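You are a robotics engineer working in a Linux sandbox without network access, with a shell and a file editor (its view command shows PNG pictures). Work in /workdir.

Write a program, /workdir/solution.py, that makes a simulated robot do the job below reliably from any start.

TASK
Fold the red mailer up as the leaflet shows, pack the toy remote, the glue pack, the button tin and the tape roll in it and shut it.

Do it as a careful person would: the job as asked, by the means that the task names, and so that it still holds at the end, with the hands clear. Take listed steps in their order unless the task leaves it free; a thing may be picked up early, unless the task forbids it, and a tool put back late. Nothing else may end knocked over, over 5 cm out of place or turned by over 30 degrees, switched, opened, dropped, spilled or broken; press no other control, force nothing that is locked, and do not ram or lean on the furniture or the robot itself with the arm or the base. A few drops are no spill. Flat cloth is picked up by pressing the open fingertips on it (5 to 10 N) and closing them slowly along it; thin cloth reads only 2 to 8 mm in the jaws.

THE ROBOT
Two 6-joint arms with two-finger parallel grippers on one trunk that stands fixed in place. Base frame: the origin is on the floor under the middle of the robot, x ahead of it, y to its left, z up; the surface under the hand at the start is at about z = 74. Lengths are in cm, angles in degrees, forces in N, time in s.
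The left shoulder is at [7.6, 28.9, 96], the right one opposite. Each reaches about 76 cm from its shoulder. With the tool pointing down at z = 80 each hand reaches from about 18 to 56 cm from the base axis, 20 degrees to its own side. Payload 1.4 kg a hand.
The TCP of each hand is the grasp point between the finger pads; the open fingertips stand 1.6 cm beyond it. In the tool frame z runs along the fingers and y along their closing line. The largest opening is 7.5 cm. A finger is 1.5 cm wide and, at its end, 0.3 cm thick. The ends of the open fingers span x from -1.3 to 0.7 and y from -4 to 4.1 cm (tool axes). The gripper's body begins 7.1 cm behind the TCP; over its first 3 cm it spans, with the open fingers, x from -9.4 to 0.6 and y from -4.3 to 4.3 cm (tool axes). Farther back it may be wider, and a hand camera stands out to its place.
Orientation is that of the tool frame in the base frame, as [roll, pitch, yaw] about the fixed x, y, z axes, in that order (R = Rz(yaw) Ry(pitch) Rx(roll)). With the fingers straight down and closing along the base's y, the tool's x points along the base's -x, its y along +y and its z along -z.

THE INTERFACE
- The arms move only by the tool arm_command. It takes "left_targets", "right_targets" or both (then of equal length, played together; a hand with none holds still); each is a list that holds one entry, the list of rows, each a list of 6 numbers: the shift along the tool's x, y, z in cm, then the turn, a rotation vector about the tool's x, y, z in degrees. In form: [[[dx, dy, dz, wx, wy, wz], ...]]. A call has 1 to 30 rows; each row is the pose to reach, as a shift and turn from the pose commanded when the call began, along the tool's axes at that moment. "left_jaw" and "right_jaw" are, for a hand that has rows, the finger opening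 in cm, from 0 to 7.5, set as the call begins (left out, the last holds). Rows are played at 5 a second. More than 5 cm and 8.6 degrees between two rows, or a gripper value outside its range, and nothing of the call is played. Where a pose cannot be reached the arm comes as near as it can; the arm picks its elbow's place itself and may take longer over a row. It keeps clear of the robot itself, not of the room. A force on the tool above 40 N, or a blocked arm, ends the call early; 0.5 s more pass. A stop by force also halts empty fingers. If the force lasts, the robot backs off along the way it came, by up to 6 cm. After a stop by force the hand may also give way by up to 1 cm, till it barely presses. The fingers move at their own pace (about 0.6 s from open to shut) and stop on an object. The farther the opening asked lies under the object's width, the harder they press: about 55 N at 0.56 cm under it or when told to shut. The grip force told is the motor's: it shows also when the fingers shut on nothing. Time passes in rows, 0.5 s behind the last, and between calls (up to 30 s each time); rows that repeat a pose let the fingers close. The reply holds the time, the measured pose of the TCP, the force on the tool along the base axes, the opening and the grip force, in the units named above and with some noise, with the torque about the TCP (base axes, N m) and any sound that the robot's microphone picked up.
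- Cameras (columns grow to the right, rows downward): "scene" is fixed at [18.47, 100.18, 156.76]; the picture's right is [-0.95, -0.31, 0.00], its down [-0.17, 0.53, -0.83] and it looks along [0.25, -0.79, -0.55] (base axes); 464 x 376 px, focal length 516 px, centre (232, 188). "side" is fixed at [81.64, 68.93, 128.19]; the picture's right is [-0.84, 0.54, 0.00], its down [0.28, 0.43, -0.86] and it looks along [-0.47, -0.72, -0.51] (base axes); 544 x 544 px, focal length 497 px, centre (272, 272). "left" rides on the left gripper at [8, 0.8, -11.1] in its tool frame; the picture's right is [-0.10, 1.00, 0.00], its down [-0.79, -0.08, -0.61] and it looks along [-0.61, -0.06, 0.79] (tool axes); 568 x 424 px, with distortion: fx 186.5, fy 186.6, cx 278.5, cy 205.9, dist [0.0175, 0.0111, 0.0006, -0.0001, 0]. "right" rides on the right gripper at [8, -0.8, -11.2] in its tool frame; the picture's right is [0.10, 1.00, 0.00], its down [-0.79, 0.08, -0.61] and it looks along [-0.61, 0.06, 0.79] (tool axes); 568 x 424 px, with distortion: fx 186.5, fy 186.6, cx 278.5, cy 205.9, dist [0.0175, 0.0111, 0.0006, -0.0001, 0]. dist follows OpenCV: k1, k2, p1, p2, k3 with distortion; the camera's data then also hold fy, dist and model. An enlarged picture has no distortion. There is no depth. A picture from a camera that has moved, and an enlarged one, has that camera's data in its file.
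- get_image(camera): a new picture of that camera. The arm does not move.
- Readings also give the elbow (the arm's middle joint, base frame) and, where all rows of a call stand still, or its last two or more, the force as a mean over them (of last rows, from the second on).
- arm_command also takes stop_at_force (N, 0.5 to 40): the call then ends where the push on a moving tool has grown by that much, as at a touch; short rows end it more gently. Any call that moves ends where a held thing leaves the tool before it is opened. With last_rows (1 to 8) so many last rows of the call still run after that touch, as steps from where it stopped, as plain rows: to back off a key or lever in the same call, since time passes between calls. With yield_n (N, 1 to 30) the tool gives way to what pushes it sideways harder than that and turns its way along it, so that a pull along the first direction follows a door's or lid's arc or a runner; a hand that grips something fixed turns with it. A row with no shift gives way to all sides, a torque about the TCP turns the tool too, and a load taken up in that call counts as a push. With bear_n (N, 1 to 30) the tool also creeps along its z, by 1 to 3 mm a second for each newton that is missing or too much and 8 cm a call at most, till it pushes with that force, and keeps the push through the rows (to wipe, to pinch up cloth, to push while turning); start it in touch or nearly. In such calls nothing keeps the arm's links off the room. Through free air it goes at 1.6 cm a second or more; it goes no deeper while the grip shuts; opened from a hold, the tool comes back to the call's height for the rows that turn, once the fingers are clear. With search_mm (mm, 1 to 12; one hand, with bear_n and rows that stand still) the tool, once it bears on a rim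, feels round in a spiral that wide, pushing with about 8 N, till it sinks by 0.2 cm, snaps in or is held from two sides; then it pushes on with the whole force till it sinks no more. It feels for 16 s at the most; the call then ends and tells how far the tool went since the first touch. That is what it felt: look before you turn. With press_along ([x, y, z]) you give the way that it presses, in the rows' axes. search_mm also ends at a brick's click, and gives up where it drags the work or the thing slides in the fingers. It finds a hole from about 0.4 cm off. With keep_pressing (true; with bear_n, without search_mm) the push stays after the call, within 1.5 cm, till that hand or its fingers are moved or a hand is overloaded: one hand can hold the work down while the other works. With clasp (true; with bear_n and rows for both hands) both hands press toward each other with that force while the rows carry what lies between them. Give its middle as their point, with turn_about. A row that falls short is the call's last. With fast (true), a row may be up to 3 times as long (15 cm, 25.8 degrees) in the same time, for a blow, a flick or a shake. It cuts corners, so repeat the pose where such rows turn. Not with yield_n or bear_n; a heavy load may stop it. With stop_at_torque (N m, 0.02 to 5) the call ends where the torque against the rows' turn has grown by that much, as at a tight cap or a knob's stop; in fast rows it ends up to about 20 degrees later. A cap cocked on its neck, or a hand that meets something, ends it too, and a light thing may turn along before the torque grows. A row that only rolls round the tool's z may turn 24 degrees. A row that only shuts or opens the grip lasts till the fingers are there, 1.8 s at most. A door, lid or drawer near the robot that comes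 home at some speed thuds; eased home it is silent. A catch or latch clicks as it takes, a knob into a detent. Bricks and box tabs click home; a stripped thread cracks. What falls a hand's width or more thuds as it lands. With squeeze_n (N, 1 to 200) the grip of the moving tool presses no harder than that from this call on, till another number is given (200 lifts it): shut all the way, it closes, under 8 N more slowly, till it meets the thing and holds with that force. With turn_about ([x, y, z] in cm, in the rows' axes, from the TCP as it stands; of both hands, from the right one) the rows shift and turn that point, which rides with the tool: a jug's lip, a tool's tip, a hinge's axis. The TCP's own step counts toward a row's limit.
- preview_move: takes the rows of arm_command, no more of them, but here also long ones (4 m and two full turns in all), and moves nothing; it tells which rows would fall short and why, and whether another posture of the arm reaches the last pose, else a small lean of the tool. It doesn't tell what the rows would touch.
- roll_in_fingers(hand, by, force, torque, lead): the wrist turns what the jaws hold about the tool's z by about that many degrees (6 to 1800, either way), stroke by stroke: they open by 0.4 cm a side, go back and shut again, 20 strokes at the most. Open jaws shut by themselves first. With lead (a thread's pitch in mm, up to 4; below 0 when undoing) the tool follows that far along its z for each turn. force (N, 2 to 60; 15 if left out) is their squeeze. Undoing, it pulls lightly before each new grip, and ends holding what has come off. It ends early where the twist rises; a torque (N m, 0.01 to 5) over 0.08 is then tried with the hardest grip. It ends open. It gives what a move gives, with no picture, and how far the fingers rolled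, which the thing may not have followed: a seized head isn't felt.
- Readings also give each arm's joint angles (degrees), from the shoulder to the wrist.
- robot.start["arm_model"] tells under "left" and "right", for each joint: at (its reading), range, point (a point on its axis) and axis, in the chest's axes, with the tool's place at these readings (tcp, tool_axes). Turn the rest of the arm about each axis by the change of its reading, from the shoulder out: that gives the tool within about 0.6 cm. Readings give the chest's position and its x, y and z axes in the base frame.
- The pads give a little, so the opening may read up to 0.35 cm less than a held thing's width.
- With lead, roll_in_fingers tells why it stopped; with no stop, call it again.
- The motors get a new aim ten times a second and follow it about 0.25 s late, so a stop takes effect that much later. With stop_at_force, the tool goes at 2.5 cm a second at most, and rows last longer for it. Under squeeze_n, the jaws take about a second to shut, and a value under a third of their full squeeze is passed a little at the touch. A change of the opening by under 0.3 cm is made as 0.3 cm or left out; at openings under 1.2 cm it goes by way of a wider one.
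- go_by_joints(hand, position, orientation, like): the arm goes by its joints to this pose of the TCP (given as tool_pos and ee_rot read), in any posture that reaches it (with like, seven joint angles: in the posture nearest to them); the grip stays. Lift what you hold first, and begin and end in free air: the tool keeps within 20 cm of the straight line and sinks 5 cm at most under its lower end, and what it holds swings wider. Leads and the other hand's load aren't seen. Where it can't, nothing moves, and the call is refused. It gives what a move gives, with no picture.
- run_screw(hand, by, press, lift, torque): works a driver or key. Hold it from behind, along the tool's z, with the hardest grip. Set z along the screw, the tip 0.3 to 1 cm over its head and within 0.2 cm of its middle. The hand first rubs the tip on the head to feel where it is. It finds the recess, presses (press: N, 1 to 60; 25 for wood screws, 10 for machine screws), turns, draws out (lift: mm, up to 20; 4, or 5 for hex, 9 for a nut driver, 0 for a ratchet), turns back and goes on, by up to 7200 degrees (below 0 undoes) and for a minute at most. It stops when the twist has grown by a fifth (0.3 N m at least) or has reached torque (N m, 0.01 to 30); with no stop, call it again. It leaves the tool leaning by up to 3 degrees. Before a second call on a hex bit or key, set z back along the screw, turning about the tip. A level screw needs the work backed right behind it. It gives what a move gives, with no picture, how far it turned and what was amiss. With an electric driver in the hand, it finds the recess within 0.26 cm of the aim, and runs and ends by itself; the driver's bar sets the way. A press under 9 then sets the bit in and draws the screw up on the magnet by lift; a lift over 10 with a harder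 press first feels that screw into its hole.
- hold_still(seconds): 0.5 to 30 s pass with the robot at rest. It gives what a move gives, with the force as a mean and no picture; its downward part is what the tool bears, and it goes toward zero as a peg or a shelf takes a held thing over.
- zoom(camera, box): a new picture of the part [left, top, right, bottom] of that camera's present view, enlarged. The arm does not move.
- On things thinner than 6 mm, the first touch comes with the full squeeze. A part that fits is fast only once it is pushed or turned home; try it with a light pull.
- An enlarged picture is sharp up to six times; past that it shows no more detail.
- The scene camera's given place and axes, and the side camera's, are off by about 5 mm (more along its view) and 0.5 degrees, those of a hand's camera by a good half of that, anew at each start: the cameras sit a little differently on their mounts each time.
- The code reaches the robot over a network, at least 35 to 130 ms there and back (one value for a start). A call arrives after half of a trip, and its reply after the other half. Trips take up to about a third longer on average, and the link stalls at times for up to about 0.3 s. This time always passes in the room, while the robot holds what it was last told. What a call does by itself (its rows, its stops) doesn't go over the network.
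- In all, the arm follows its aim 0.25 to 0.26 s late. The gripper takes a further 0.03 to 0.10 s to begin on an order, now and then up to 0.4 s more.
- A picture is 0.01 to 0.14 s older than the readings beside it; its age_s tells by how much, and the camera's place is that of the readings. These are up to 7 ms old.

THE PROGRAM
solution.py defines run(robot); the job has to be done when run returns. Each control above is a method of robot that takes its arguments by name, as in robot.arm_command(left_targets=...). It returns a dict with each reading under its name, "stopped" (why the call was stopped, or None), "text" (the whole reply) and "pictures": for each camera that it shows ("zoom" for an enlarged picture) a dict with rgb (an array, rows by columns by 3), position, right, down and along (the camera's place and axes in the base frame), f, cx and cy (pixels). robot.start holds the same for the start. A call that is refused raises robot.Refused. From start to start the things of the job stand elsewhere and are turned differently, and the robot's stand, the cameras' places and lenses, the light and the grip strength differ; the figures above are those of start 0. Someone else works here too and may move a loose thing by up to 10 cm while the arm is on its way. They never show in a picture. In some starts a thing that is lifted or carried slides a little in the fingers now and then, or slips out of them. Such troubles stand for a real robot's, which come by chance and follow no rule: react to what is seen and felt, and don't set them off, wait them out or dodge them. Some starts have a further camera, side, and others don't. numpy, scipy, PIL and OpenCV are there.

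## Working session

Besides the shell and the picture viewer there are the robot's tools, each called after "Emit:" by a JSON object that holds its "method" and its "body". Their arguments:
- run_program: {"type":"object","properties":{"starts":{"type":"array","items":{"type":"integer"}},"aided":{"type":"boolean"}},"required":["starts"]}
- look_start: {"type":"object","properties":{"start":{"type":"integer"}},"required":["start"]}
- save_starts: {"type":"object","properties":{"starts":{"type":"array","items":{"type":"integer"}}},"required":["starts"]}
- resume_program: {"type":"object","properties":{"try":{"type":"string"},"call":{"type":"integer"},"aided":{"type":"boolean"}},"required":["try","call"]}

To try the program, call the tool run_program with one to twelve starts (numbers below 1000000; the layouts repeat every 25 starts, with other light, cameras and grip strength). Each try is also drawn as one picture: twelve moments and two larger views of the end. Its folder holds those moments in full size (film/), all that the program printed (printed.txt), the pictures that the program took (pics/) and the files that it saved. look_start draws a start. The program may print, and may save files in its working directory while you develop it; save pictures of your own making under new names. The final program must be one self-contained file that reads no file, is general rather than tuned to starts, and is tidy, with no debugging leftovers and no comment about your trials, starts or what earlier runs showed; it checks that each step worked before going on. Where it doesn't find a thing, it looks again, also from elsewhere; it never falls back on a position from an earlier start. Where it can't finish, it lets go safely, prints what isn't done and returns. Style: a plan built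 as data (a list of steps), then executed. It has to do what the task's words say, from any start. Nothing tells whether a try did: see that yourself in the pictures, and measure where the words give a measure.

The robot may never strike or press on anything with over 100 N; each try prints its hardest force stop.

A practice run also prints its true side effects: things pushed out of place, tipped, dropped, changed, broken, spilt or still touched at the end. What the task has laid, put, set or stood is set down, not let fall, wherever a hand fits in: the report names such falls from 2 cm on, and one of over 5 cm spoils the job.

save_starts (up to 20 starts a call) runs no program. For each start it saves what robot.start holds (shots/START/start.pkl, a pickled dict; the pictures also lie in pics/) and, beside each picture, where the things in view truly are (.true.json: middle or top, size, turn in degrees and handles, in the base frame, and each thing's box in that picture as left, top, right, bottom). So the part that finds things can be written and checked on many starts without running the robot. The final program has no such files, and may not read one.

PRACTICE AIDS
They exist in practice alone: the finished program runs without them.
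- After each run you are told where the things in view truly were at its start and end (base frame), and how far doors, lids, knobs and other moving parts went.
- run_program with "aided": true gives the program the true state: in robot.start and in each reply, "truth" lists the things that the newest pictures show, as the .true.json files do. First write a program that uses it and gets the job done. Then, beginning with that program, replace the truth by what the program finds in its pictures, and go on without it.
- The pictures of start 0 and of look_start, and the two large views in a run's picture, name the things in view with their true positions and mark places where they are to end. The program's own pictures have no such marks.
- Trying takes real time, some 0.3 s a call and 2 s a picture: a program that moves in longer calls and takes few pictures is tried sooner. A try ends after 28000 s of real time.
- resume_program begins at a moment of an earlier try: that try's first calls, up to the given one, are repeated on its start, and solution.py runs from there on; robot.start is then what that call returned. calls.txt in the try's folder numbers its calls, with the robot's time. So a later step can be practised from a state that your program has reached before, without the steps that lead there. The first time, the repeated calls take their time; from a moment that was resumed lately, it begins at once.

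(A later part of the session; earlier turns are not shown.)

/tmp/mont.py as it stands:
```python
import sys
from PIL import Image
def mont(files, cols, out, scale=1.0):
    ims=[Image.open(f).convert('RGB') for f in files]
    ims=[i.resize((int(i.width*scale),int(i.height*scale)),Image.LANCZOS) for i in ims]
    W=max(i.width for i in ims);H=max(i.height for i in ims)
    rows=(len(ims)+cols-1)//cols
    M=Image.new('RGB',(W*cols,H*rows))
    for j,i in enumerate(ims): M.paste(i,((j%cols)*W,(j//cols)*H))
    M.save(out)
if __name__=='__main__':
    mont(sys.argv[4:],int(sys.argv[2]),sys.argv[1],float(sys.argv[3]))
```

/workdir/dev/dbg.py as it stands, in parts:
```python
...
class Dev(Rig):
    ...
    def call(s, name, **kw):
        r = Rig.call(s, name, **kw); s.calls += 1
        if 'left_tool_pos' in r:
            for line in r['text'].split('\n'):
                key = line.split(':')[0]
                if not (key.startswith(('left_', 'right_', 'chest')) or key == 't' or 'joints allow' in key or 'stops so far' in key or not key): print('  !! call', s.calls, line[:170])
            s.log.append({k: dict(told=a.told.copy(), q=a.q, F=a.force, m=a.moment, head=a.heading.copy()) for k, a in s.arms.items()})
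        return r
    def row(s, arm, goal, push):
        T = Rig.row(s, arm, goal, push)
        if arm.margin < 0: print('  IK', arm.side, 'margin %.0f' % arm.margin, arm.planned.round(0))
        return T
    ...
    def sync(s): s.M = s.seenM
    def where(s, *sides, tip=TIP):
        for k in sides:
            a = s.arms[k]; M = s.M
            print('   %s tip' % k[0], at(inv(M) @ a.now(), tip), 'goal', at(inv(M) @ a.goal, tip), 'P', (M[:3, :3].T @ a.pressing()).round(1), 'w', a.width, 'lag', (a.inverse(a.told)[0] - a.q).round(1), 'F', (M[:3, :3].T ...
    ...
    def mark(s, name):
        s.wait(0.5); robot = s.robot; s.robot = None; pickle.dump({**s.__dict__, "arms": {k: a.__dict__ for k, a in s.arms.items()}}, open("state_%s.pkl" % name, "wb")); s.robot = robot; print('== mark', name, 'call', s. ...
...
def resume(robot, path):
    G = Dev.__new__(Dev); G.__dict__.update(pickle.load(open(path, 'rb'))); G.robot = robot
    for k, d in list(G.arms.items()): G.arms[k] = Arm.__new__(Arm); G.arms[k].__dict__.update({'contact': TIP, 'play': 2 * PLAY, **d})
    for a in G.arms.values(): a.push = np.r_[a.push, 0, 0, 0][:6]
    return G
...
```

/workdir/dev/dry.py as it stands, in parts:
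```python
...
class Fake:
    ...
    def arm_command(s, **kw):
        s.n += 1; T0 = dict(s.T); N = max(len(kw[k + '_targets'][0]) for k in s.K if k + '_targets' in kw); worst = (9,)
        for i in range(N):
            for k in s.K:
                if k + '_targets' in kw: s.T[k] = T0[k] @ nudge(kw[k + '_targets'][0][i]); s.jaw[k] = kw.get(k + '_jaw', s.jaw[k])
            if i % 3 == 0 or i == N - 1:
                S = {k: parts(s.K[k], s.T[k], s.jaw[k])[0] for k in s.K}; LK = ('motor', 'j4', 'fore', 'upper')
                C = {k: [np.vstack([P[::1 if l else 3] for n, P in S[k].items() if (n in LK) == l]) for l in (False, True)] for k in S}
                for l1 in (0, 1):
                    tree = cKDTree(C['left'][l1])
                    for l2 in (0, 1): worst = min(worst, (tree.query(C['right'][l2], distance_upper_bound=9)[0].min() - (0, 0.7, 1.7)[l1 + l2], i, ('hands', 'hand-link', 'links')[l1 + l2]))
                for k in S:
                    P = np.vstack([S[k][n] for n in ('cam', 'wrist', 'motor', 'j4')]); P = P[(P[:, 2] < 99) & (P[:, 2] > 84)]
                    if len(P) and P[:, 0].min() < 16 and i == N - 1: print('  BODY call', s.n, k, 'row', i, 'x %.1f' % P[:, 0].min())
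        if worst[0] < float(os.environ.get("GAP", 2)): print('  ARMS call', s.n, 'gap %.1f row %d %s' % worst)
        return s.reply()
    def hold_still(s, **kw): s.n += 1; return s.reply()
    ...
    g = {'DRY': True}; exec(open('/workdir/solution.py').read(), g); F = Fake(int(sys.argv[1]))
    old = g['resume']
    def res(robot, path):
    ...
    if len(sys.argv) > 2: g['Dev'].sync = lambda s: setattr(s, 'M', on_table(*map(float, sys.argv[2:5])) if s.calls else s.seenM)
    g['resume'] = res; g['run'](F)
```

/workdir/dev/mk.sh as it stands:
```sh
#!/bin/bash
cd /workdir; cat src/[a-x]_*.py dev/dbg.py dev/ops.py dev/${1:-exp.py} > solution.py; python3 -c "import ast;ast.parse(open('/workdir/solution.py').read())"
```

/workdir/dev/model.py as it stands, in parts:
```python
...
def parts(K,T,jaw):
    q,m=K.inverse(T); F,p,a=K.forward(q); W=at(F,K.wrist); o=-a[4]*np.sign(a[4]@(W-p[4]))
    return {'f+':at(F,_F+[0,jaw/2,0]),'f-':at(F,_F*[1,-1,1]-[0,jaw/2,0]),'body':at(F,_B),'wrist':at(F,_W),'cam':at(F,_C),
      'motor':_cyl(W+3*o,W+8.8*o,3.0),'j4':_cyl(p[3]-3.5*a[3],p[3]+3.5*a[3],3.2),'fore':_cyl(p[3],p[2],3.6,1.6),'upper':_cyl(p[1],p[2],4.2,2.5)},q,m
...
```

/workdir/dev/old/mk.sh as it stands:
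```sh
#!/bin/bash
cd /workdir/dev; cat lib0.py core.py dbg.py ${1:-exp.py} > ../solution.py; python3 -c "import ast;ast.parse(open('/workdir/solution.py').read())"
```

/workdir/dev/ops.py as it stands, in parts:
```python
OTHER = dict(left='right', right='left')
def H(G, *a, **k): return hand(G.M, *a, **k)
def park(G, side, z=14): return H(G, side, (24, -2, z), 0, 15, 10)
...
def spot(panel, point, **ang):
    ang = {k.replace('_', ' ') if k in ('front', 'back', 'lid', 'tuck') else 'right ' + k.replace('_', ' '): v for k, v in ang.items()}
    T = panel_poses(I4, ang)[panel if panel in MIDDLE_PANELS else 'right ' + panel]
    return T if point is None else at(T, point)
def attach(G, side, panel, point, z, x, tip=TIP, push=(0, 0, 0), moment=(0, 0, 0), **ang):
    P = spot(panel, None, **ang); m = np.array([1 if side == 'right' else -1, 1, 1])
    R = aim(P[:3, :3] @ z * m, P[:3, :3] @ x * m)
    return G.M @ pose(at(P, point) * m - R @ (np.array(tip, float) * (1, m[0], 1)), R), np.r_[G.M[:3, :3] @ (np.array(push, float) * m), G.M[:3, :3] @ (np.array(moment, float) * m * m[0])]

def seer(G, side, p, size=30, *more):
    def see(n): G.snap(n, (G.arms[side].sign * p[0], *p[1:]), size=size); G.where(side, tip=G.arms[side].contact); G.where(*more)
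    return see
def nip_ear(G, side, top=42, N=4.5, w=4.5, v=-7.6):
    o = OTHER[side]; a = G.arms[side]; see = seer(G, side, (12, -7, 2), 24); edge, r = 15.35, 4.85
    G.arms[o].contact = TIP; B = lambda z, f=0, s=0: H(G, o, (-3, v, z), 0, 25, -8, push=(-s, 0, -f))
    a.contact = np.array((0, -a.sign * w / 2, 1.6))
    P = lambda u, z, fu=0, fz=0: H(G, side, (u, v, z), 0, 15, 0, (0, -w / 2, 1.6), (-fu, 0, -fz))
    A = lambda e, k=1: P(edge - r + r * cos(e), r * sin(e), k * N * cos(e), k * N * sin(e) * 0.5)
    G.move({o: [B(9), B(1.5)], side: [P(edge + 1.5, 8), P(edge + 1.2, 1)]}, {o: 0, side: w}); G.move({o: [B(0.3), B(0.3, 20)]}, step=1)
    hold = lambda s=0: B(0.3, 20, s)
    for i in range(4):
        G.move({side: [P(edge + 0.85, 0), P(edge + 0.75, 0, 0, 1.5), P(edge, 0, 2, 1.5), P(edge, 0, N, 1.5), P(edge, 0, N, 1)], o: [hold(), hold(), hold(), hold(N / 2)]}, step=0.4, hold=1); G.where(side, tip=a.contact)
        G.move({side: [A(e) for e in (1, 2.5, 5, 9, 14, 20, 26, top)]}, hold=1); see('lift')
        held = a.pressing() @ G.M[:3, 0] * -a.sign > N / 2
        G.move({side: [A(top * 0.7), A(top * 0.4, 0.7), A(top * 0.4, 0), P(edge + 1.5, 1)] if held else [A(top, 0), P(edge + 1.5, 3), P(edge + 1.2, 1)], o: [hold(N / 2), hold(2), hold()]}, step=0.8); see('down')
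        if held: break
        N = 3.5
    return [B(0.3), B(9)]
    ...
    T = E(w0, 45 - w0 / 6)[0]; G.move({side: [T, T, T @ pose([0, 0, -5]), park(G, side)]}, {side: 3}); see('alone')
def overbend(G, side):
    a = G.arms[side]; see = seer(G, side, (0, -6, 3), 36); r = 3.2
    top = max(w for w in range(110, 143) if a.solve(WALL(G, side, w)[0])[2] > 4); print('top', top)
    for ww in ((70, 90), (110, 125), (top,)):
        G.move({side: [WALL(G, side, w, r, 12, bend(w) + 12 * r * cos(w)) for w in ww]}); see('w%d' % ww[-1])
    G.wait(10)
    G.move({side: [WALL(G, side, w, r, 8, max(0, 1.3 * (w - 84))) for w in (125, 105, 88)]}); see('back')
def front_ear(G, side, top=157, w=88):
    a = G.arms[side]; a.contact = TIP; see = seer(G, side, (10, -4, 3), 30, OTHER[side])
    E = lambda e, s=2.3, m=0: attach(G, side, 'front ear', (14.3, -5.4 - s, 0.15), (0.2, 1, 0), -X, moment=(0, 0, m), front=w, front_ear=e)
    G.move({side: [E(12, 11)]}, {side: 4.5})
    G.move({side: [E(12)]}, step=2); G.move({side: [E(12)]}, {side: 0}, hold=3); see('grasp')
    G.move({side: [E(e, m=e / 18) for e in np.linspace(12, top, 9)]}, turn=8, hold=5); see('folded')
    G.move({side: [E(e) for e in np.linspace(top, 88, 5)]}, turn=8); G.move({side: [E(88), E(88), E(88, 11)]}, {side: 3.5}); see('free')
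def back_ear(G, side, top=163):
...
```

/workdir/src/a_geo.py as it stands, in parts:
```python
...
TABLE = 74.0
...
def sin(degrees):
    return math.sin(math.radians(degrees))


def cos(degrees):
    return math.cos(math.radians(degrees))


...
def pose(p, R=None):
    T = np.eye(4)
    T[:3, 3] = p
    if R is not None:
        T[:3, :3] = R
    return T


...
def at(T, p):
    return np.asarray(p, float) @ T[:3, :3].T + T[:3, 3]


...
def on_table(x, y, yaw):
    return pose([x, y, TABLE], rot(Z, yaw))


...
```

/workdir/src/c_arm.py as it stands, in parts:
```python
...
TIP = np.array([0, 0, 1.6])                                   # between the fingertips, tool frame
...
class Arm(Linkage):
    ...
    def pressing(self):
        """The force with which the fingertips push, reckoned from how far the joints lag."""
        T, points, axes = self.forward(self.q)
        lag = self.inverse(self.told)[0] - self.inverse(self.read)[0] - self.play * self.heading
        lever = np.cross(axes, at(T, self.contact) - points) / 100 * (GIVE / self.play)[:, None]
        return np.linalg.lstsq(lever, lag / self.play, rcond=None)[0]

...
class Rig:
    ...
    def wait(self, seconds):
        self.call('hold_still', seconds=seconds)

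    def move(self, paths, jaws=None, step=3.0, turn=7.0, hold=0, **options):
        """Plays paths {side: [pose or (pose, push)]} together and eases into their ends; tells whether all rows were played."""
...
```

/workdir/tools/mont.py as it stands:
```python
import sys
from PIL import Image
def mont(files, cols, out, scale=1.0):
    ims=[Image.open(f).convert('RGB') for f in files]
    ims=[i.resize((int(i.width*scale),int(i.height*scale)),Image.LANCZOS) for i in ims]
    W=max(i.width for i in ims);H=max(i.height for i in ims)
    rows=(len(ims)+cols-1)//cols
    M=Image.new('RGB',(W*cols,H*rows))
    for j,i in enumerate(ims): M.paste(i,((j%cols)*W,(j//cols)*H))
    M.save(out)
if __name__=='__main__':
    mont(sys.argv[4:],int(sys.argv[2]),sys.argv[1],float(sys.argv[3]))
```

```bash
cd /workdir; python3 - <<'E'
s=open('dev/dry.py').read()
a=s.index("                for k in S:\n                    P = np.vstack([S[k][n] for n in ('cam'"); b=s.index("        if worst[0] <")
s=s[:a]+'''                for k in S:
                    P = np.vstack([S[k][n] for n in S[k] if n not in ('upper', 'fore')])
                    body = min(body, (np.maximum(P[:, 0] - 16.5, P[:, 2] - 85.8).min(), k, i), (np.maximum(np.hypot(S[k]['cam'][:, 0] - 6, abs(S[k]['cam'][:, 1]) - 30) - 5.5, S[k]['cam'][:, 2] - 100).min(), k, i))
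        if body[0] < 0.7: print('  BODY call', s.n, '%.1f %s row %d' % body)
'''+s[b:]
s=s.replace("worst = (9,)","worst = (9,); body = (9,)")
s=s.replace("    g['resume'] = res;","""    row = g['Dev'].row; low = {}
    def checked(s, arm, goal, push):
        pp = parts(F.K[arm.side], goal, arm.jaw)[0]; tip = at(goal, TIP)
        for n, P in pp.items():
            z = P[(P - tip) @ goal[:3, 2] < -3][:, 2]
            if len(z) and z.min() < TABLE + 1 and low.get((F.n, n), 99) > z.min() + 0.5: low[F.n, n] = z.min(); print('  TABLE call', F.n + 1, arm.side, n, '%.1f' % (z.min() - TABLE))
        return row(s, arm, goal, push)
    g['Dev'].row = checked
    g['resume'] = res;""")
s=s.replace("    old = g['resume']","    old = g['resume']; moved = len(sys.argv) > 2")
s=s.replace("        return G\n    if len","        if moved: G.M = on_table(*map(float, sys.argv[2:5]))\n        return G\n    if len")
open('dev/dry.py','w').write(s)
s=open('dev/dbg.py').read()
s=s.replace("print('  !! call', s.calls, line[:170])","print('  !! call', s.calls, line[:170])\n            if 'out of reach' in r['text']: raise SystemError('short row')")
open('dev/dbg.py','w').write(s)
s=open('dev/ops.py').read()
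a=s.index("def nip_ear("); b=s.index("def overbend(")
s=s[:a]+'''def need(ok, what):
    if not ok and 'DRY' not in globals(): raise SystemError(what)
def HOLD(G, side, z=0.3, f=0, su=0, sv=0):
    G.arms[side].contact = TIP; return H(G, side, (-1, -3.5, z), 0, 38, -8, push=(-su, -sv, -f))
def nip_ear(G, side, top=32, N=4.5, w=4.5, v=-7.4):
    o = OTHER[side]; a = G.arms[side]; see = seer(G, side, (12, -7, 2), 24); edge, r = 15.35, 4.85
    a.contact = np.array((0, -a.sign * w / 2, 1.6)); hold = lambda s=0: HOLD(G, o, 0.3, 20, s)
    P = lambda u, z, fu=0, fz=0: H(G, side, (u, v, z), 0, 15, -3, (0, -w / 2, 1.6), (-fu, 0, -fz))
    A = lambda e, k=1: P(edge - r + r * cos(e), r * sin(e), k * N * cos(e), k * N * sin(e) * 0.5)
    G.move({o: [HOLD(G, o, 9), HOLD(G, o, 1.5)], side: [P(edge + 1.5, 8), P(edge + 1.2, 1)]}, {o: 0, side: w}); G.move({o: [HOLD(G, o), hold()]}, step=1)
    for i in range(4):
        G.move({side: [P(edge + 0.85, 0), P(edge + 0.75, 0, 0, 1.5), P(edge, 0, 2, 1.5), P(edge, 0, N, 1.5), P(edge, 0, N, 1)], o: [hold(), hold(), hold(), hold(N / 2)]}, step=0.4, hold=1); G.where(side, tip=a.contact)
        G.move({side: [A(e) for e in (1, 2.5, 5, 9, 14, 20, 26, top)]}, hold=1); see('lift')
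        held = a.pressing() @ G.M[:3, 0] * -a.sign > N / 2
        G.move({side: [A(top * 0.7), A(top * 0.4, 0.7), A(top * 0.4, 0), P(edge + 1.5, 1)] if held else [A(top, 0), P(edge + 1.5, 3), P(edge + 1.2, 1)], o: [hold(N / 2), hold(2), hold()]}, step=0.8); see('down')
        if held: break
        N = 3.5
def WALL(G, side, w, r=3.2, f=0, m=0, u=5.5, t=44, up=0):
    G.arms[side].contact = np.array((0.6, 0, 1.6))
    return H(G, side, (u, -5.4 - r * cos(w), 0.15 + r * sin(w) + up), 90, t, 90 - w, (0.6, 0, 1.6), (0, 0, -f), (-m, 0, 0))
def bend(w): return min(0.55 * w + 5, 1.1 * w)
def raise_front(G, side, top=38, g=-2):
    o = OTHER[side]; a = G.arms[side]; see = seer(G, side, (7, -6, 3), 30); a.contact = TIP
    def E(w=0, e=50, k=1):
        F = k * bend(w) / 2.8 / 2
        return attach(G, side, 'front ear', (12.7, -8.2, 0.15), (-cos(g), sin(g), 0), -Y, push=(0, F * sin(w), F * cos(w)), moment=(-k * bend(w) / 2, 0, 0), front=w, front_ear=e)
    S = lambda u, z, fu=0, fz=0: H(G, side, (u, -8.2, z), 0, 36, -5, (0, -1.3, 1.6), (-fu, 0, -fz))
    G.move({side: [S(16.6, 1.5), S(16.2, 0.2), S(15.6, 0.2, 1, 1), S(14.9, 0.2, 1, 1)]}, {side: 2.6}, step=0.4)
    G.move({side: [S(14.2, 0.7), E()]}, step=0.6); see('under')
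    G.move({side: [E()]}, {side: 0}, hold=4); see('pinch'); need(a.width > 0.1, 'no ear')
    G.move({side: [E(w, 50 + w / 4) for w in np.linspace(0, top, 7)]}, hold=3); see('raised')
    G.move({side: [E(25, 55, 0.5), E(15, 45, 0), E(15, 35, 0)]}); T = E(15, 35, 0)[0]
    G.move({side: [T, T, T @ pose([0, 0, -4])]}, {side: 2.6}); see('free')
def take_front(G, side, p=30, t=44):
    o = OTHER[side]; a = G.arms[side]; see = seer(G, side, (3, -6, 3), 36)
    def S(v, z, w, fv=0, fz=0, u=5.5, x=0.6):
        a.contact = np.array((x, a.sign * w / 2, 1.6)); return H(G, side, (u, v, z), 90, t, p, (x, w / 2, 1.6), (0, fv, fz))
    edge = lambda e: np.array([-5.4 - 5.75 * cos(e), 5.75 * sin(e)]); ft = lambda e: bend(e) / 5.75
    hold = lambda s=0: HOLD(G, o, 0.3, 20, 0, s)
    G.move({side: [S(-10.5, 8, 4, u=12), S(-11.5, 6, 4), S(-12.2, 3, 4)]}, {side: 4})
    for w in (4, 2.8):
        e0 = G.ang['front']; d = min(2.55, (edge(e0)[1] - 0.5) / cos(p)); lead = d * np.array([sin(p), -cos(p)]); print('   overlap', d)
        L = lambda e, k=1: S(*(edge(e) + lead), w, k * ft(e) * sin(e), k * ft(e) * cos(e))
        G.move({side: [S(-12.2, 2.2, w), S(-11.9, 0.5, w), L(e0, 0)]}, {side: w}, step=0.7); see('under')
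        G.move({side: [L(e) for e in np.linspace(e0 + 8, 90 - p, 5)], o: [hold(3)]}, step=0.6, hold=3); see('up')
        if w == 4: G.move({side: [L(45, 0.6), L(30, 0.2), L(24, 0), S(-12.2, 2.2, w)], o: [hold()]}, step=0.7); see('down')
    r = 5.75 - d; w0 = 90 - p
    G.move({side: [WALL(G, side, w0, r, 3, 35)]}, {side: 0}, step=0.6, hold=3); see('grasp'); need(a.width > 0.1, 'no wall')
    G.move({o: [HOLD(G, o), HOLD(G, o, 11), park(G, o)], side: [WALL(G, side, w0, r, 8, 35)]}); see('alone')
    return r
'''+s[b:]
s=s.replace("def overbend(G, side):\n    a = G.arms[side]; see = seer(G, side, (0, -6, 3), 36); r = 3.2","def overbend(G, side, r):\n    a = G.arms[side]; see = seer(G, side, (0, -6, 3), 36)")
s=s.replace("for w in (125, 105, 88)]}); see('back')","for w in (125, 105, 85)]}); see('back')\n    G.move({side: [WALL(G, side, 85, r)]}, {side: 2.5}, hold=2); see('open'); G.sync()\n    G.move({side: [WALL(G, side, 85)]}, hold=1); G.move({side: [WALL(G, side, 85)]}, {side: 0}, hold=3); G.move({side: [WALL(G, side, 88, f=8)]}); see('hold')")
open('dev/ops.py','w').write(s)
E
cat > dev/exp.py <<'E'
def run(robot):
    G = resume(robot, '/workdir/runs/025_start9/state_drag.pkl')
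    nip_ear(G, 'right'); raise_front(G, 'right'); need(G.ang['front'] > 6, 'flat'); G.mark('raised')
    r = take_front(G, 'right'); overbend(G, 'right', r); G.mark('front')
    front_ear(G, 'left'); back_ear(G, 'left'); G.mark('lears')
E
bash dev/mk.sh; for p in "39 2.5 -90" "36 0 -90"; do echo == $p; python3 dev/dry.py 9 $p | grep -E "IK|ARMS|Error|top|BODY|TABLE"; done
```

```text
== 39 2.5 -90
  TABLE call 42 right body 0.9
  TABLE call 42 right f- 0.8
  TABLE call 44 right body 0.9
  TABLE call 44 right body 0.4
  TABLE call 45 right body 0.1
top 141
== 36 0 -90
  TABLE call 42 right body 0.9
  TABLE call 42 right f- 0.8
  TABLE call 44 right body 0.9
  TABLE call 44 right body 0.4
  TABLE call 45 right body 0.1
  BODY call 48 -0.2 right row 26
  BODY call 49 -0.2 right row 3
  BODY call 53 -0.5 right row 11
  BODY call 55 -1.1 right row 3
  BODY call 59 0.5 right row 3
  BODY call 61 -0.8 right row 6
top 142
  BODY call 63 -0.6 right row 3
```

```bash
cd /workdir; sed -i "s/def raise_front(G, side, top=38, g=-2)/def raise_front(G, side, top=35, g=0)/; s/E(w, 50 + w \/ 4)/E(w, 50 + w \/ 2.2)/" dev/ops.py; bash dev/mk.sh; for p in "39 2.5 -90"; do echo == $p; python3 dev/dry.py 9 $p | grep -E "IK|ARMS|Error|top|BODY|TABLE"; done
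```

```text
== 39 2.5 -90
  TABLE call 44 right body 0.7
  TABLE call 45 right body 0.3
top 141
```

Emit:
{"method": "resume_program", "body": {"try": "025_start9", "call": 14, "aided": true}}

```text
start 9: the program ran to its end; ended at 147 s after 70 calls; force stops 0; side effects: mailer front is still touched; picture: runs/051_start9/film.png
truly, at the start (base frame, cm): red mailer middle [42.2, 4.6, 74.1], turned -92.0 degrees; toy remote middle [46.3, 36.3, 75.7], turned -5.0 degrees; red mailer inside top [42.6, 4.6, 74.3], turned -92.0 degrees; glue pack middle [49.2, -38.2, 75.8], turned -130.0 degrees; button tin middle [39.8, -32.4, 75.8], turned -122.0 degrees; tape roll middle [33.4, 37.8, 75.7], turned 83.0 degrees; red mailer right front ear middle [33.6, -8.0, 74.1], turned to -0.0 degrees (shut 90.0, open 0.0); red mailer right wall top middle [41.7, -12.4, 74.1], turned to 0.0 degrees (shut 90.0, open 0.0); red mailer right outer wall middle [41.8, -9.2, 74.1], turned to -0.0 degrees (shut 90.0, open 0.0); red mailer right inner wall middle [41.5, -15.6, 74.1], turned to 0.0 degrees (shut 90.0, open 0.0); red mailer left front ear middle [34.5, 17.7, 74.1], turned to -0.0 degrees (shut 90.0, open 0.0); red mailer front wall middle [34.0, 4.9, 74.1], turned to -0.0 degrees (shut 90.0, open 0.0); red mailer right back ear middle [50.0, -8.6, 74.1], turned to 0.0 degrees (shut 90.0, open 0.0); red mailer left outer wall middle [42.7, 18.3, 74.1], turned to -0.0 degrees (shut 90.0, open 0.0); red mailer left wall top middle [42.8, 21.6, 74.1], turned to 0.0 degrees (shut 90.0, open 0.0); red mailer left inner wall middle [42.9, 24.7, 74.1], turned to 0.0 degrees (shut 90.0, open 0.0)
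truly, at the end (base frame, cm): red mailer middle [38.5, 1.7, 74.2], turned -90.0 degrees; toy remote middle [46.3, 36.3, 75.7], turned -5.0 degrees; red mailer inside top [38.9, 1.7, 74.3], turned -90.0 degrees; glue pack middle [49.2, -38.2, 75.8], turned -130.0 degrees; button tin middle [39.8, -32.4, 75.8], turned -122.0 degrees; tape roll middle [33.4, 37.8, 75.7], turned 83.0 degrees; red mailer front wall middle [33.2, 1.7, 77.0], turned to 92.3 degrees (shut 90.0, open 0.0); red mailer right front ear middle [33.3, -11.2, 76.9], turned to 3.1 degrees (shut 90.0, open 0.0); red mailer left back ear middle [46.7, 12.3, 76.5], turned to 86.5 degrees (shut 90.0, open 0.0); red mailer right outer wall middle [38.5, -12.1, 74.2], turned to 0.0 degrees (shut 90.0, open 0.0); red mailer left outer wall middle [38.6, 15.4, 74.2], turned to 0.9 degrees (shut 90.0, open 0.0); red mailer right wall top middle [38.5, -15.3, 74.2], turned to 0.8 degrees (shut 90.0, open 0.0); red mailer left wall top middle [38.6, 18.7, 74.3], turned to 0.9 degrees (shut 90.0, open 0.0); red mailer left front ear middle [35.6, 12.4, 76.8], turned to 85.6 degrees (shut 90.0, open 0.0); red mailer left lid wing middle [55.1, 13.4, 74.2], turned to 1.4 degrees (shut 90.0, open 0.0); red mailer left inner wall middle [38.6, 21.8, 74.4], turned to -0.0 degrees (shut 90.0, open 0.0)
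truly, parts that move: red mailer right front ear turns from 90 (shut) to 0 (open) degrees: -0 at the start, -7.9 to 65.5 on the way, 3.1 at the end; red mailer right wall top turns from 90 (shut) to 0 (open) degrees: 0 at the start, 0 to 0.8 on the way, 0.8 at the end; red mailer right outer wall turns from 90 (shut) to 0 (open) degrees: -0 at the start, -0 to 0.1 on the way, 0 at the end; red mailer right inner wall turns from 90 (shut) to 0 (open) degrees: 0 at the start, 0 to 1.2 on the way, 1.1 at the end; red mailer left front ear turns from 90 (shut) to 0 (open) degrees: -0 at the start, -6.7 to 152.6 on the way, 85.6 at the end; red mailer front wall turns from 90 (shut) to 0 (open) degrees: -0 at the start, -0 to 139.6 on the way, 92.3 at the end; red mailer right back ear turns from 90 (shut) to 0 (open) degrees: 0 at the start, 0 to 0.1 on the way, 0.1 at the end; red mailer left outer wall turns from 90 (shut) to 0 (open) degrees: -0 at the start, -0 to 0.9 on the way, 0.9 at the end
LFE=153 LBE=1 LT=1 RFE=3 RT=1 (38.9, 2.4, 74.2, -89.0, 0)
   l tip [-7.02 -3.42  2.41] goal [-7.  -4.   2.5] P [ 0.1 -0.9  1.5] w 0.22 lag [ 0.8 -1.7  0.8  1.9 -1.7 -3.7] F [ 3.2  5.7 -4. ]
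   r tip [ 5.11 -5.3   3.81] goal [ 5.07 -5.53  3.76] P [-1.   0.2 -9.4] w 0.25 lag [-0.1  2.6  1.2  4.3  2.3  0.1] F [ 1.8 -3.2  9.1]
  [73 free] front=88 LFE=86 LT=1 RFE=3 RT=1 RI=1 (38.8, 2.4, 74.2, -89.0, 0)
   l tip [-10.66  -1.84  11.3 ] goal [-10.63  -1.99  11.28] P [0.  0.  0.2] w 3.49 lag [-0.  -1.4 -0.8  0.7 -0.5  0.7] F [ 0.1 -0.8 -2.7]
   r tip [ 5.09 -5.28  3.81] goal [ 5.07 -5.53  3.76] P [-1.   0.2 -9.4] w 0.25 lag [-0.1  2.5  1.3  4.3  2.4  0.3] F [ 0.7 -1.5  8.1]
  [75 lifted] front=79 LFE=86 LBE=1 LT=1 LW=1 RFE=3 RT=1 (38.6, 2.1, 76.4, -89.0, 5)
   l tip [-17.56   7.12   1.72] goal [-17.5   7.4   2. ] P [-0.   0.2  0.5] w 0.0 lag [-0.3  1.2  0.3 -0.7 -1.1 -0.6] F [ 1.4 -1.1  1.3]
   r tip [ 5.23 -5.96  6.52] goal [ 5.07 -5.78  6.75] P [ 0.3 -0.1  1.2] w 0.25 lag [ 0.4 -1.4  0.1  0.5  0.5  0.4] F [-0.7  3.5 -3.1]
  [77 under] front=80 LFE=86 LBE=4 LT=1 LW=1 RFE=3 RT=1 (38.5, 1.6, 76.1, -90.0, 4)
   l tip [-14.26   7.57   0.46] goal [-13.9   7.4   0.6] P [ 1.2 -0.5 -0.5] w 0.0 lag [ 0.8 -1.9  0.4 -0.1 -1.1  0.9] F [-3.4  6.5 -3.2]
   r tip [ 5.58 -6.08  6.31] goal [ 5.07 -5.78  6.75] P [-0.4  0.   1.7] w 0.25 lag [ 0.3 -1.3  0.1 -0.3 -0.2  0.2] F [-0.3  3.  -2.3]
  [79 down] front=92 LFE=86 LBE=16 LO=1 LT=1 LW=1 RFE=3 RT=1 (38.5, 1.7, 74.1, -90.0, 0)
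   l tip [-14.21   7.65   0.45] goal [-13.9   7.4   0.6] P [ 0.9 -0.7 -0.2] w 0.0 lag [ 0.8 -1.8  0.3  0.3 -1.2  0.8] F [-3.2  6.1 -2.8]
   r tip [ 5.58 -5.41  3.84] goal [ 5.07 -5.27  3.76] P [ -1.4  -0.5 -11.1] w 0.25 lag [ 0.2  3.9  0.7  4.7  2.9 -0.7] F [ 2.6 -3.5 14.3]
  [81 folded] front=92 LFE=86 LBE=160 LO=1 LT=1 LW=1 RFE=3 (38.5, 1.7, 74.1, -90.0, 0)
   l tip [-6.79  7.5   1.28] goal [-7.38  7.4   1.57] P [-0.4  0.  -0.3] w 0.0 lag [ 0.2  1.7 -0.7 -0.6  1.1  0.6] F [-2.  -5.3  2.5]
   r tip [ 5.55 -5.41  3.84] goal [ 5.07 -5.27  3.76] P [ -1.5  -0.5 -11.5] w 0.25 lag [ 0.2  3.8  0.8  4.5  3.  -0.7] F [ 2.4 -2.7 12.9]
  [83 free] front=92 LFE=86 LBE=86 LO=1 LT=1 LW=1 RFE=3 RT=1 (38.5, 1.7, 74.2, -90.0, 0)
   l tip [-12.52   7.44   8.98] goal [-13.26   7.4    8.73] P [-0.   0.1  0.1] w 0.0 lag [-0.4 -1.9 -0.8  0.5 -0.9 -0.4] F [ 0.9  0.2 -3.2]
   r tip [ 5.56 -5.41  3.84] goal [ 5.07 -5.27  3.76] P [ -1.6  -0.4 -11.6] w 0.25 lag [ 0.2  3.8  0.9  4.5  3.  -0.7] F [ 2.7 -2.7 13. ]
== mark lears call 84
```

```bash
cd /workdir; grep -E "^\s+\[|overlap|top|!!|mark" runs/051_start9/printed.txt | cut -c1-130 | head -40; grep -A1 -E "raised|pinch" runs/051_start9/printed.txt | cut -c1-160; cd runs/051_start9; python3 ../../tools/mont.py /tmp/a.png 4 0.55 $(ls s0*.png | tail -8)
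```

```text
  [19 lift] RFE=31 (39.0, 2.5, 74.1, -90.0, 0)
  [21 down] RFE=12 (39.0, 2.5, 74.1, -90.0, 0)
  [24 under] RFE=21 (39.0, 2.5, 74.1, -90.0, 0)
  [26 pinch] RFE=50 (39.0, 2.5, 74.1, -90.0, 0)
  [28 raised] front=34 RFE=66 (39.0, 2.5, 74.1, -90.0, 0)
  [31 free] front=15 RFE=33 (39.0, 2.5, 74.1, -90.0, 0)
== mark raised call 32
   overlap 1.14108605246581
  [35 under] front=15 RFE=33 (39.0, 2.5, 74.1, -90.0, 0)
  [37 up] front=75 RFE=33 (39.0, 2.5, 74.1, -90.0, 0)
  [39 down] front=38 RFE=33 (39.0, 2.5, 74.1, -90.0, 0)
   overlap 2.55
  [41 under] front=34 RFE=33 (39.0, 2.5, 74.1, -90.0, 0)
  [43 up] front=76 RFE=33 (39.0, 2.5, 74.1, -90.0, 0)
  [45 grasp] front=59 RFE=33 (39.3, 2.6, 74.1, -88.0, 0)
  [47 alone] front=58 RFE=33 (39.3, 2.6, 74.1, -88.0, 0)
top 141
  [49 w90] front=88 RFE=33 (39.3, 2.6, 74.1, -89.0, 0)
  [51 w125] front=124 LFE=-1 LT=1 RFE=2 RT=1 RI=1 (39.4, 2.6, 74.1, -88.0, 0)
  [53 w141] front=139 LFE=-4 LT=1 RFE=-4 RT=1 RI=1 (39.4, 2.6, 74.1, -88.0, 0)
  [56 back] front=87 LFE=-1 LT=1 RFE=3 RT=1 RI=1 (38.5, 2.3, 74.2, -90.0, 0)
  [58 open] front=83 LFE=-1 LT=1 RFE=3 RT=1 RI=1 (38.5, 2.3, 74.2, -90.0, 0)
  [62 hold] front=87 LFE=-1 LT=1 RFE=3 RT=1 RI=1 (38.9, 2.4, 74.2, -89.0, 0)
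== mark front call 63
  [67 grasp] front=87 LFE=12 LBE=1 LT=1 RFE=3 RT=1 RI=1 (38.8, 2.4, 74.2, -89.0, 0)
  [70 folded] front=87 LFE=153 LBE=1 LT=1 RFE=3 RT=1 (38.9, 2.4, 74.2, -89.0, 0)
  [73 free] front=88 LFE=86 LT=1 RFE=3 RT=1 RI=1 (38.8, 2.4, 74.2, -89.0, 0)
  [75 lifted] front=79 LFE=86 LBE=1 LT=1 LW=1 RFE=3 RT=1 (38.6, 2.1, 76.4, -89.0, 5)
  [77 under] front=80 LFE=86 LBE=4 LT=1 LW=1 RFE=3 RT=1 (38.5, 1.6, 76.1, -90.0, 4)
  [79 down] front=92 LFE=86 LBE=16 LO=1 LT=1 LW=1 RFE=3 RT=1 (38.5, 1.7, 74.1, -90.0, 0)
  [81 folded] front=92 LFE=86 LBE=160 LO=1 LT=1 LW=1 RFE=3 (38.5, 1.7, 74.1, -90.0, 0)
  [83 free] front=92 LFE=86 LBE=86 LO=1 LT=1 LW=1 RFE=3 RT=1 (38.5, 1.7, 74.2, -90.0, 0)
== mark lears call 84
  [26 pinch] RFE=50 (39.0, 2.5, 74.1, -90.0, 0)
   r tip [11.82 -8.29  2.22] goal [11.91 -8.2   1.84] P [-0.4  0.1 -1.4] w 0.22 lag [ 0.5 -0.8  0.2 -0.8 -0.4 -0.4] F [ 1.8  2.3 -1.6]
  [28 raised] front=34 RFE=66 (39.0, 2.5, 74.1, -90.0, 0)
   r tip [11.17 -6.26  3.67] goal [11.4  -6.54  3.4 ] P [0.4 1.5 3.4] w 0.22 lag [ 0.2  0.7 -1.5  2.1 -0.8 -1. ] F [ 1.1 -8.2 -1.4]
--
== mark raised call 32
   overlap 1.14108605246581
```

View /tmp/a.png

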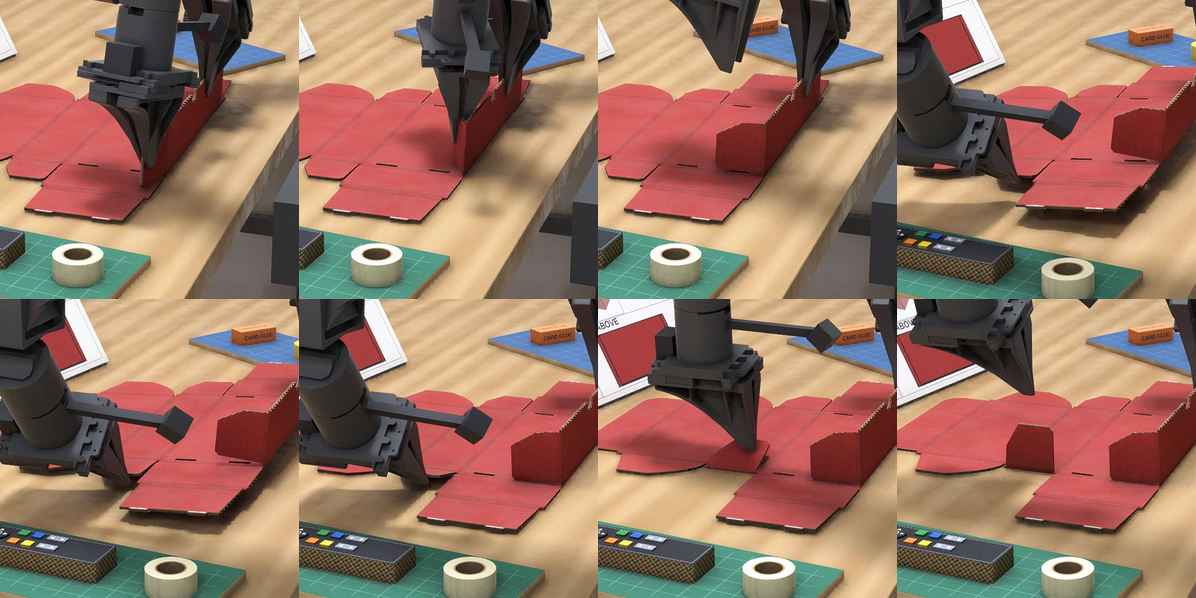

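```bash
cd /workdir; python3 - <<'E'
s=open('dev/ops.py').read()
s=s.replace("def WALL(G, side, w, r=3.2, f=0, m=0, u=5.5, t=44, up=0):","def WALL(G, side, w, r=3.2, f=0, m=0, u=5.5, t=44, up=0, su=0, mv=0, mz=0):").replace("(0.6, 0, 1.6), (0, 0, -f), (-m, 0, 0))\ndef bend","(0.6, 0, 1.6), (-su, 0, -f), (-m, mv, mz))\ndef bend")
s=s.replace("ft = lambda e: bend(e) / 5.75","ft = lambda e: 0.75 * bend(e) / 5.75")
s+='''
def preroll(G, side, k=0.45):
    o = OTHER[side]; a = G.arms[side]; a.contact = TIP; see = seer(G, side, (13, 0, 4), 30, o)
    P = lambda u, z, t=40, f=(0, 0, 0): H(G, side, (u, 0, z), 0, t, 0, push=f)
    def A(al, S, r, t):
        F = k * bend(S / 2) / (r + 0.4); d = al + S
        return P(*spot('inner', (17.3 + r, 0, -0.3), outer=al, top=S / 2, inner=S / 2)[::2], t, (-F * sin(d), 0, F * cos(d)))
    G.move({side: [P(24.5, 11), P(24.5, 2)], o: [WALL(G, o, 86), WALL(G, o, 84, up=4)]}, {side: 0}); see('lifted')
    G.move({side: [P(23.5, 1.2), P(21.3, 1.1)]}, step=0.8); see('under')
    hold = lambda s=0: WALL(G, o, 91, f=14, m=10, su=s)
    G.move({o: [WALL(G, o, 84), hold()]}, step=1); see('down')
    for leg in (((20, 18, 2.6, 40), (40, 32, 2.2, 35)), ((60, 42, 2, 28), (75, 50, 2, 20)), ((90, 58, 2.2, 15),), ((88, 78, 3.2, 12),), ((84, 100, 3.8, 10),), ((78, 125, 4, 8),), ((72, 145, 4, 8),)):
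        G.move({side: [A(*x) for x in leg], o: [hold(1.5)]}, step=0.8, turn=4, hold=2); see('a%d_%d' % leg[-1][:2])
    G.wait(5)
    G.move({side: [A(75, 110, 4, 8)[0], P(9, 10, 10), P(13, 13, 15), P(20, 14, 20)], o: [hold()]}, step=1.5); see('free')
'''
open('dev/ops.py','w').write(s)
E
cat > dev/exp.py <<'E'
def run(robot):
    G = resume(robot, '/workdir/runs/051_start9/state_lears.pkl'); G.M = G.seenM
    preroll(G, 'left'); G.mark('rolled')
E
bash dev/mk.sh; python3 dev/dry.py 9 38.5 1.7 -90 | grep -E "IK|ARMS|Error|top|BODY|TABLE"
```

```text
(no output)
```

Emit:
{"method": "resume_program", "body": {"try": "051_start9", "call": 84, "aided": true}}

```text
start 9: the program ran to its end; ended at 181 s after 24 calls; force stops 0; side effects: mailer front is still touched; picture: runs/052_start9/film.png
truly, at the start (base frame, cm): red mailer middle [42.2, 4.6, 74.1], turned -92.0 degrees; toy remote middle [46.3, 36.3, 75.7], turned -5.0 degrees; red mailer inside top [42.6, 4.6, 74.3], turned -92.0 degrees; glue pack middle [49.2, -38.2, 75.8], turned -130.0 degrees; button tin middle [39.8, -32.4, 75.8], turned -122.0 degrees; tape roll middle [33.4, 37.8, 75.7], turned 83.0 degrees; red mailer right front ear middle [33.6, -8.0, 74.1], turned to -0.0 degrees (shut 90.0, open 0.0); red mailer right wall top middle [41.7, -12.4, 74.1], turned to 0.0 degrees (shut 90.0, open 0.0); red mailer right outer wall middle [41.8, -9.2, 74.1], turned to -0.0 degrees (shut 90.0, open 0.0); red mailer right inner wall middle [41.5, -15.6, 74.1], turned to 0.0 degrees (shut 90.0, open 0.0); red mailer left front ear middle [34.5, 17.7, 74.1], turned to -0.0 degrees (shut 90.0, open 0.0); red mailer front wall middle [34.0, 4.9, 74.1], turned to -0.0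 degrees (shut 90.0, open 0.0); red mailer right back ear middle [50.0, -8.6, 74.1], turned to 0.0 degrees (shut 90.0, open 0.0); red mailer left outer wall middle [42.7, 18.3, 74.1], turned to -0.0 degrees (shut 90.0, open 0.0); red mailer left wall top middle [42.8, 21.6, 74.1], turned to 0.0 degrees (shut 90.0, open 0.0); red mailer left inner wall middle [42.9, 24.7, 74.1], turned to 0.0 degrees (shut 90.0, open 0.0)
truly, at the end (base frame, cm): red mailer middle [38.6, 1.3, 74.2], turned -90.0 degrees; toy remote middle [46.3, 36.3, 75.7], turned -5.0 degrees; red mailer inside top [39.0, 1.3, 74.3], turned -90.0 degrees; glue pack middle [49.2, -38.2, 75.8], turned -130.0 degrees; button tin middle [39.8, -32.4, 75.8], turned -122.0 degrees; tape roll middle [33.4, 37.8, 75.7], turned 83.0 degrees; red mailer front wall middle [33.3, 1.3, 77.0], turned to 91.3 degrees (shut 90.0, open 0.0); red mailer right front ear middle [33.5, -11.6, 76.9], turned to 3.1 degrees (shut 90.0, open 0.0); red mailer right outer wall middle [38.7, -12.4, 74.2], turned to 0.1 degrees (shut 90.0, open 0.0); red mailer left inner wall middle [38.5, 13.3, 81.1], turned to 31.6 degrees (shut 90.0, open 0.0); red mailer left wall top middle [38.5, 15.7, 79.0], turned to 58.2 degrees (shut 90.0, open 0.0); red mailer right wall top middle [38.7, -15.6, 74.2], turned to 0.8 degrees (shut 90.0, open 0.0); red mailer right inner wall middle [38.8, -18.8, 74.3], turned to 1.1 degrees (shut 90.0, open 0.0); red mailer left outer wall middle [38.5, 14.0, 76.4], turned to 51.3 degrees (shut 90.0, open 0.0); red mailer right back ear middle [46.9, -11.5, 74.2], turned to 0.1 degrees (shut 90.0, open 0.0); red mailer back wall middle [46.9, 1.4, 74.2], turned to -0.0 degrees (shut 90.0, open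 0.0)
truly, parts that move: red mailer right front ear turns from 90 (shut) to 0 (open) degrees: -0 at the start, -7.9 to 65.5 on the way, 3.1 at the end; red mailer right wall top turns from 90 (shut) to 0 (open) degrees: 0 at the start, 0 to 0.8 on the way, 0.8 at the end; red mailer right outer wall turns from 90 (shut) to 0 (open) degrees: -0 at the start, -0 to 0.1 on the way, 0.1 at the end; red mailer right inner wall turns from 90 (shut) to 0 (open) degrees: 0 at the start, 0 to 1.2 on the way, 1.1 at the end; red mailer left front ear turns from 90 (shut) to 0 (open) degrees: -0 at the start, -6.7 to 152.6 on the way, 89.5 at the end; red mailer front wall turns from 90 (shut) to 0 (open) degrees: -0 at the start, -0 to 139.6 on the way, 91.3 at the end; red mailer right back ear turns from 90 (shut) to 0 (open) degrees: 0 at the start, 0 to 0.1 on the way, 0.1 at the end; red mailer left outer wall turns from 90 (shut) to 0 (open) degrees: -0 at the start, -0 to 90.5 on the way, 51.3 at the end
0, 0)
   l tip [-10.57  -0.17   8.19] goal [-11.41   0.     8.34] P [0.1 0.3 1.5] w 0.0 lag [ 0.4  1.4 -1.4  0.5  0.2  0.5] F [-2.8 -5.5  1.2]
   r tip [ 5.35 -5.29  3.87] goal [ 5.07 -5.34  3.77] P [ -3.6   0.  -16.3] w 0.25 lag [ 0.3  4.1  2.1  4.   3.5 -0.5] F [ 2.5 -4.1 16.9]
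  [96 a90_58] front=91 LFE=90 LBE=86 LO=90 LT=29 LI=9 RFE=3 RT=1 RI=1 (38.6, 1.3, 74.2, -90.0, 0)
   l tip [-9.21 -0.1   7.62] goal [-8.85 -0.    8.11] P [ 2.   0.  -0.6] w 0.0 lag [ 1.   1.6 -1.2 -0.4 -0.7  1. ] F [-5.1 -4.9  3. ]
   r tip [ 5.35 -5.28  3.87] goal [ 5.07 -5.34  3.77] P [ -3.6   0.  -16.4] w 0.25 lag [ 0.3  4.1  2.1  3.9  3.5 -0.5] F [ 3.2 -3.6 17.8]
  [98 a88_78] front=91 LFE=90 LBE=86 LO=90 LT=44 LI=11 RFE=3 RT=1 (38.6, 1.3, 74.1, -90.0, 0)
   l tip [-8.73 -0.08  7.26] goal [-7.6  -0.    7.72] P [ 2.5 -0.1 -2.2] w 0.0 lag [ 1.1  1.6 -0.8 -0.9 -0.9  1.4] F [-5.6 -5.1  3.4]
   r tip [ 5.35 -5.28  3.87] goal [ 5.07 -5.34  3.77] P [ -3.6  -0.  -16.4] w 0.25 lag [ 0.3  4.   2.1  3.9  3.6 -0.5] F [ 2.3 -3.6 17.6]
  [100 a84_100] front=91 LFE=90 LBE=86 LO=90 LT=73 LI=10 RFE=3 RT=1 (38.6, 1.3, 74.1, -90.0, 0)
   l tip [-8.26 -0.09  6.29] goal [-7.12 -0.    6.61] P [ 1.5 -0.1 -3. ] w 0.0 lag [ 0.9  1.9 -0.5 -1.9  0.2  1.2] F [-4.5 -4.5  3.7]
   r tip [ 5.34 -5.27  3.87] goal [ 5.07 -5.34  3.77] P [ -3.3  -0.1 -16.1] w 0.25 lag [ 0.3  4.   2.1  3.9  3.6 -0.5] F [ 2.2 -3.  17.3]
  [102 a78_125] front=91 LFE=90 LBE=86 LO=90 LT=100 LI=11 RFE=3 RT=1 (38.6, 1.3, 74.1, -90.0, 0)
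   l tip [-8.31 -0.03  5.35] goal [-7.64 -0.    5.13] P [-0.3  0.  -4.1] w 0.0 lag [ 0.2  2.5  1.3 -1.3  2.   0.4] F [-1.6  0.1  7.6]
   r tip [ 5.33 -5.27  3.87] goal [ 5.07 -5.34  3.77] P [ -3.6  -0.  -16.4] w 0.25 lag [ 0.3  4.   2.1  3.9  3.6 -0.5] F [ 1.5 -2.8 17.3]
  [104 a72_145] front=91 LFE=90 LBE=86 LO=90 LT=100 LI=54 RFE=3 RT=1 (38.6, 1.3, 74.1, -90.0, 0)
   l tip [-8.75  0.17  3.87] goal [-8.59 -0.    4.04] P [-2.5 -0.1 -2.4] w 0.0 lag [-1.3  2.   1.5  0.7  3.6 -1.6] F [ 3.3 -1.2  5.2]
   r tip [ 5.32 -5.27  3.87] goal [ 5.07 -5.34  3.77] P [ -3.5  -0.  -16.4] w 0.25 lag [ 0.3  4.   2.2  3.9  3.6 -0.5] F [ 2.  -2.4 16.6]
  [107 free] front=91 LO=51 LT=58 LI=32 RFE=3 RT=1 RI=1 (38.6, 1.3, 74.2, -90.0, 0)
   l tip [-20.05  -0.14  14.09] goal [-20.   0.  14.] P [0.2 0.4 0. ] w 0.0 lag [-0.4 -1.4  0.3  0.1 -1.  -0.8] F [ 1.6  3.8 -1.7]
   r tip [ 5.37 -5.2   3.91] goal [ 5.07 -5.34  3.77] P [ -2.6  -0.1 -17.1] w 0.25 lag [ 0.2  4.1  2.6  5.2  5.5 -0.5] F [ 0.5 -0.4 16.6]
== mark rolled call 108
```

```bash
cd /workdir; head -24 runs/052_start9/printed.txt | grep -v "r tip" | cut -c1-150; cd runs/052_start9; python3 ../../tools/mont.py /tmp/a.png 4 0.55 $(ls s*.png | tail -8)
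```

```text
  [86 lifted] front=77 LFE=86 LO=1 LT=1 RFE=3 RT=1 RI=1 (38.7, 1.4, 77.3, -89.0, 7)
   l tip [-24.76  -0.23   1.82] goal [-24.5  -0.    2. ] P [ 1.   0.1 -0.3] w 0.0 lag [-0.   1.2  0.2 -0.4 -1.1 -0.5] F [ 0.3 -0.5  2.4]
  [88 under] front=77 LFE=86 LBE=86 LO=2 LT=1 RFE=3 RT=1 (38.8, 1.3, 77.2, -89.0, 7)
   l tip [-21.58   0.22   1.03] goal [-21.3  -0.    1.1] P [ 0.6 -0.6 -0.1] w 0.0 lag [ 0.7 -1.3  0.3  0.3 -1.2  0.4] F [-3.5  3.7 -3.3]
  [90 down] front=91 LFE=86 LBE=86 LO=9 LT=5 LI=5 RFE=3 RT=1 (38.6, 1.3, 74.2, -90.0, 0)
   l tip [-21.38   0.11   1.06] goal [-21.3  -0.    1.1] P [-0.3 -0.3  0.9] w 0.0 lag [ 0.4 -1.3  0.4  0.  -1.2  0.5] F [-2.2  1.3 -2.4]
  [92 a40_32] front=91 LFE=86 LBE=86 LO=38 LT=23 LI=8 RFE=3 RT=1 RI=1 (38.6, 1.3, 74.2, -90.0, 0)
   l tip [-16.34  -0.1    6.67] goal [-16.75  -0.     6.41] P [1.3 0.2 0.9] w 0.0 lag [ 0.8 -1.5 -0.7  0.6 -0.2  1.2] F [-3.   0.5 -2.7]
  [94 a75_50] front=91 LFE=89 LBE=86 LO=84 LT=18 LI=5 RFE=3 RT=1 RI=1 (38.6, 1.3, 74.2, -90.0, 0)
   l tip [-10.57  -0.17   8.19] goal [-11.41   0.     8.34] P [0.1 0.3 1.5] w 0.0 lag [ 0.4  1.4 -1.4  0.5  0.2  0.5] F [-2.8 -5.5  1.2]
  [96 a90_58] front=91 LFE=90 LBE=86 LO=90 LT=29 LI=9 RFE=3 RT=1 RI=1 (38.6, 1.3, 74.2, -90.0, 0)
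   l tip [-9.21 -0.1   7.62] goal [-8.85 -0.    8.11] P [ 2.   0.  -0.6] w 0.0 lag [ 1.   1.6 -1.2 -0.4 -0.7  1. ] F [-5.1 -4.9  3. ]
  [98 a88_78] front=91 LFE=90 LBE=86 LO=90 LT=44 LI=11 RFE=3 RT=1 (38.6, 1.3, 74.1, -90.0, 0)
   l tip [-8.73 -0.08  7.26] goal [-7.6  -0.    7.72] P [ 2.5 -0.1 -2.2] w 0.0 lag [ 1.1  1.6 -0.8 -0.9 -0.9  1.4] F [-5.6 -5.1  3.4]
  [100 a84_100] front=91 LFE=90 LBE=86 LO=90 LT=73 LI=10 RFE=3 RT=1 (38.6, 1.3, 74.1, -90.0, 0)
   l tip [-8.26 -0.09  6.29] goal [-7.12 -0.    6.61] P [ 1.5 -0.1 -3. ] w 0.0 lag [ 0.9  1.9 -0.5 -1.9  0.2  1.2] F [-4.5 -4.5  3.7]
```

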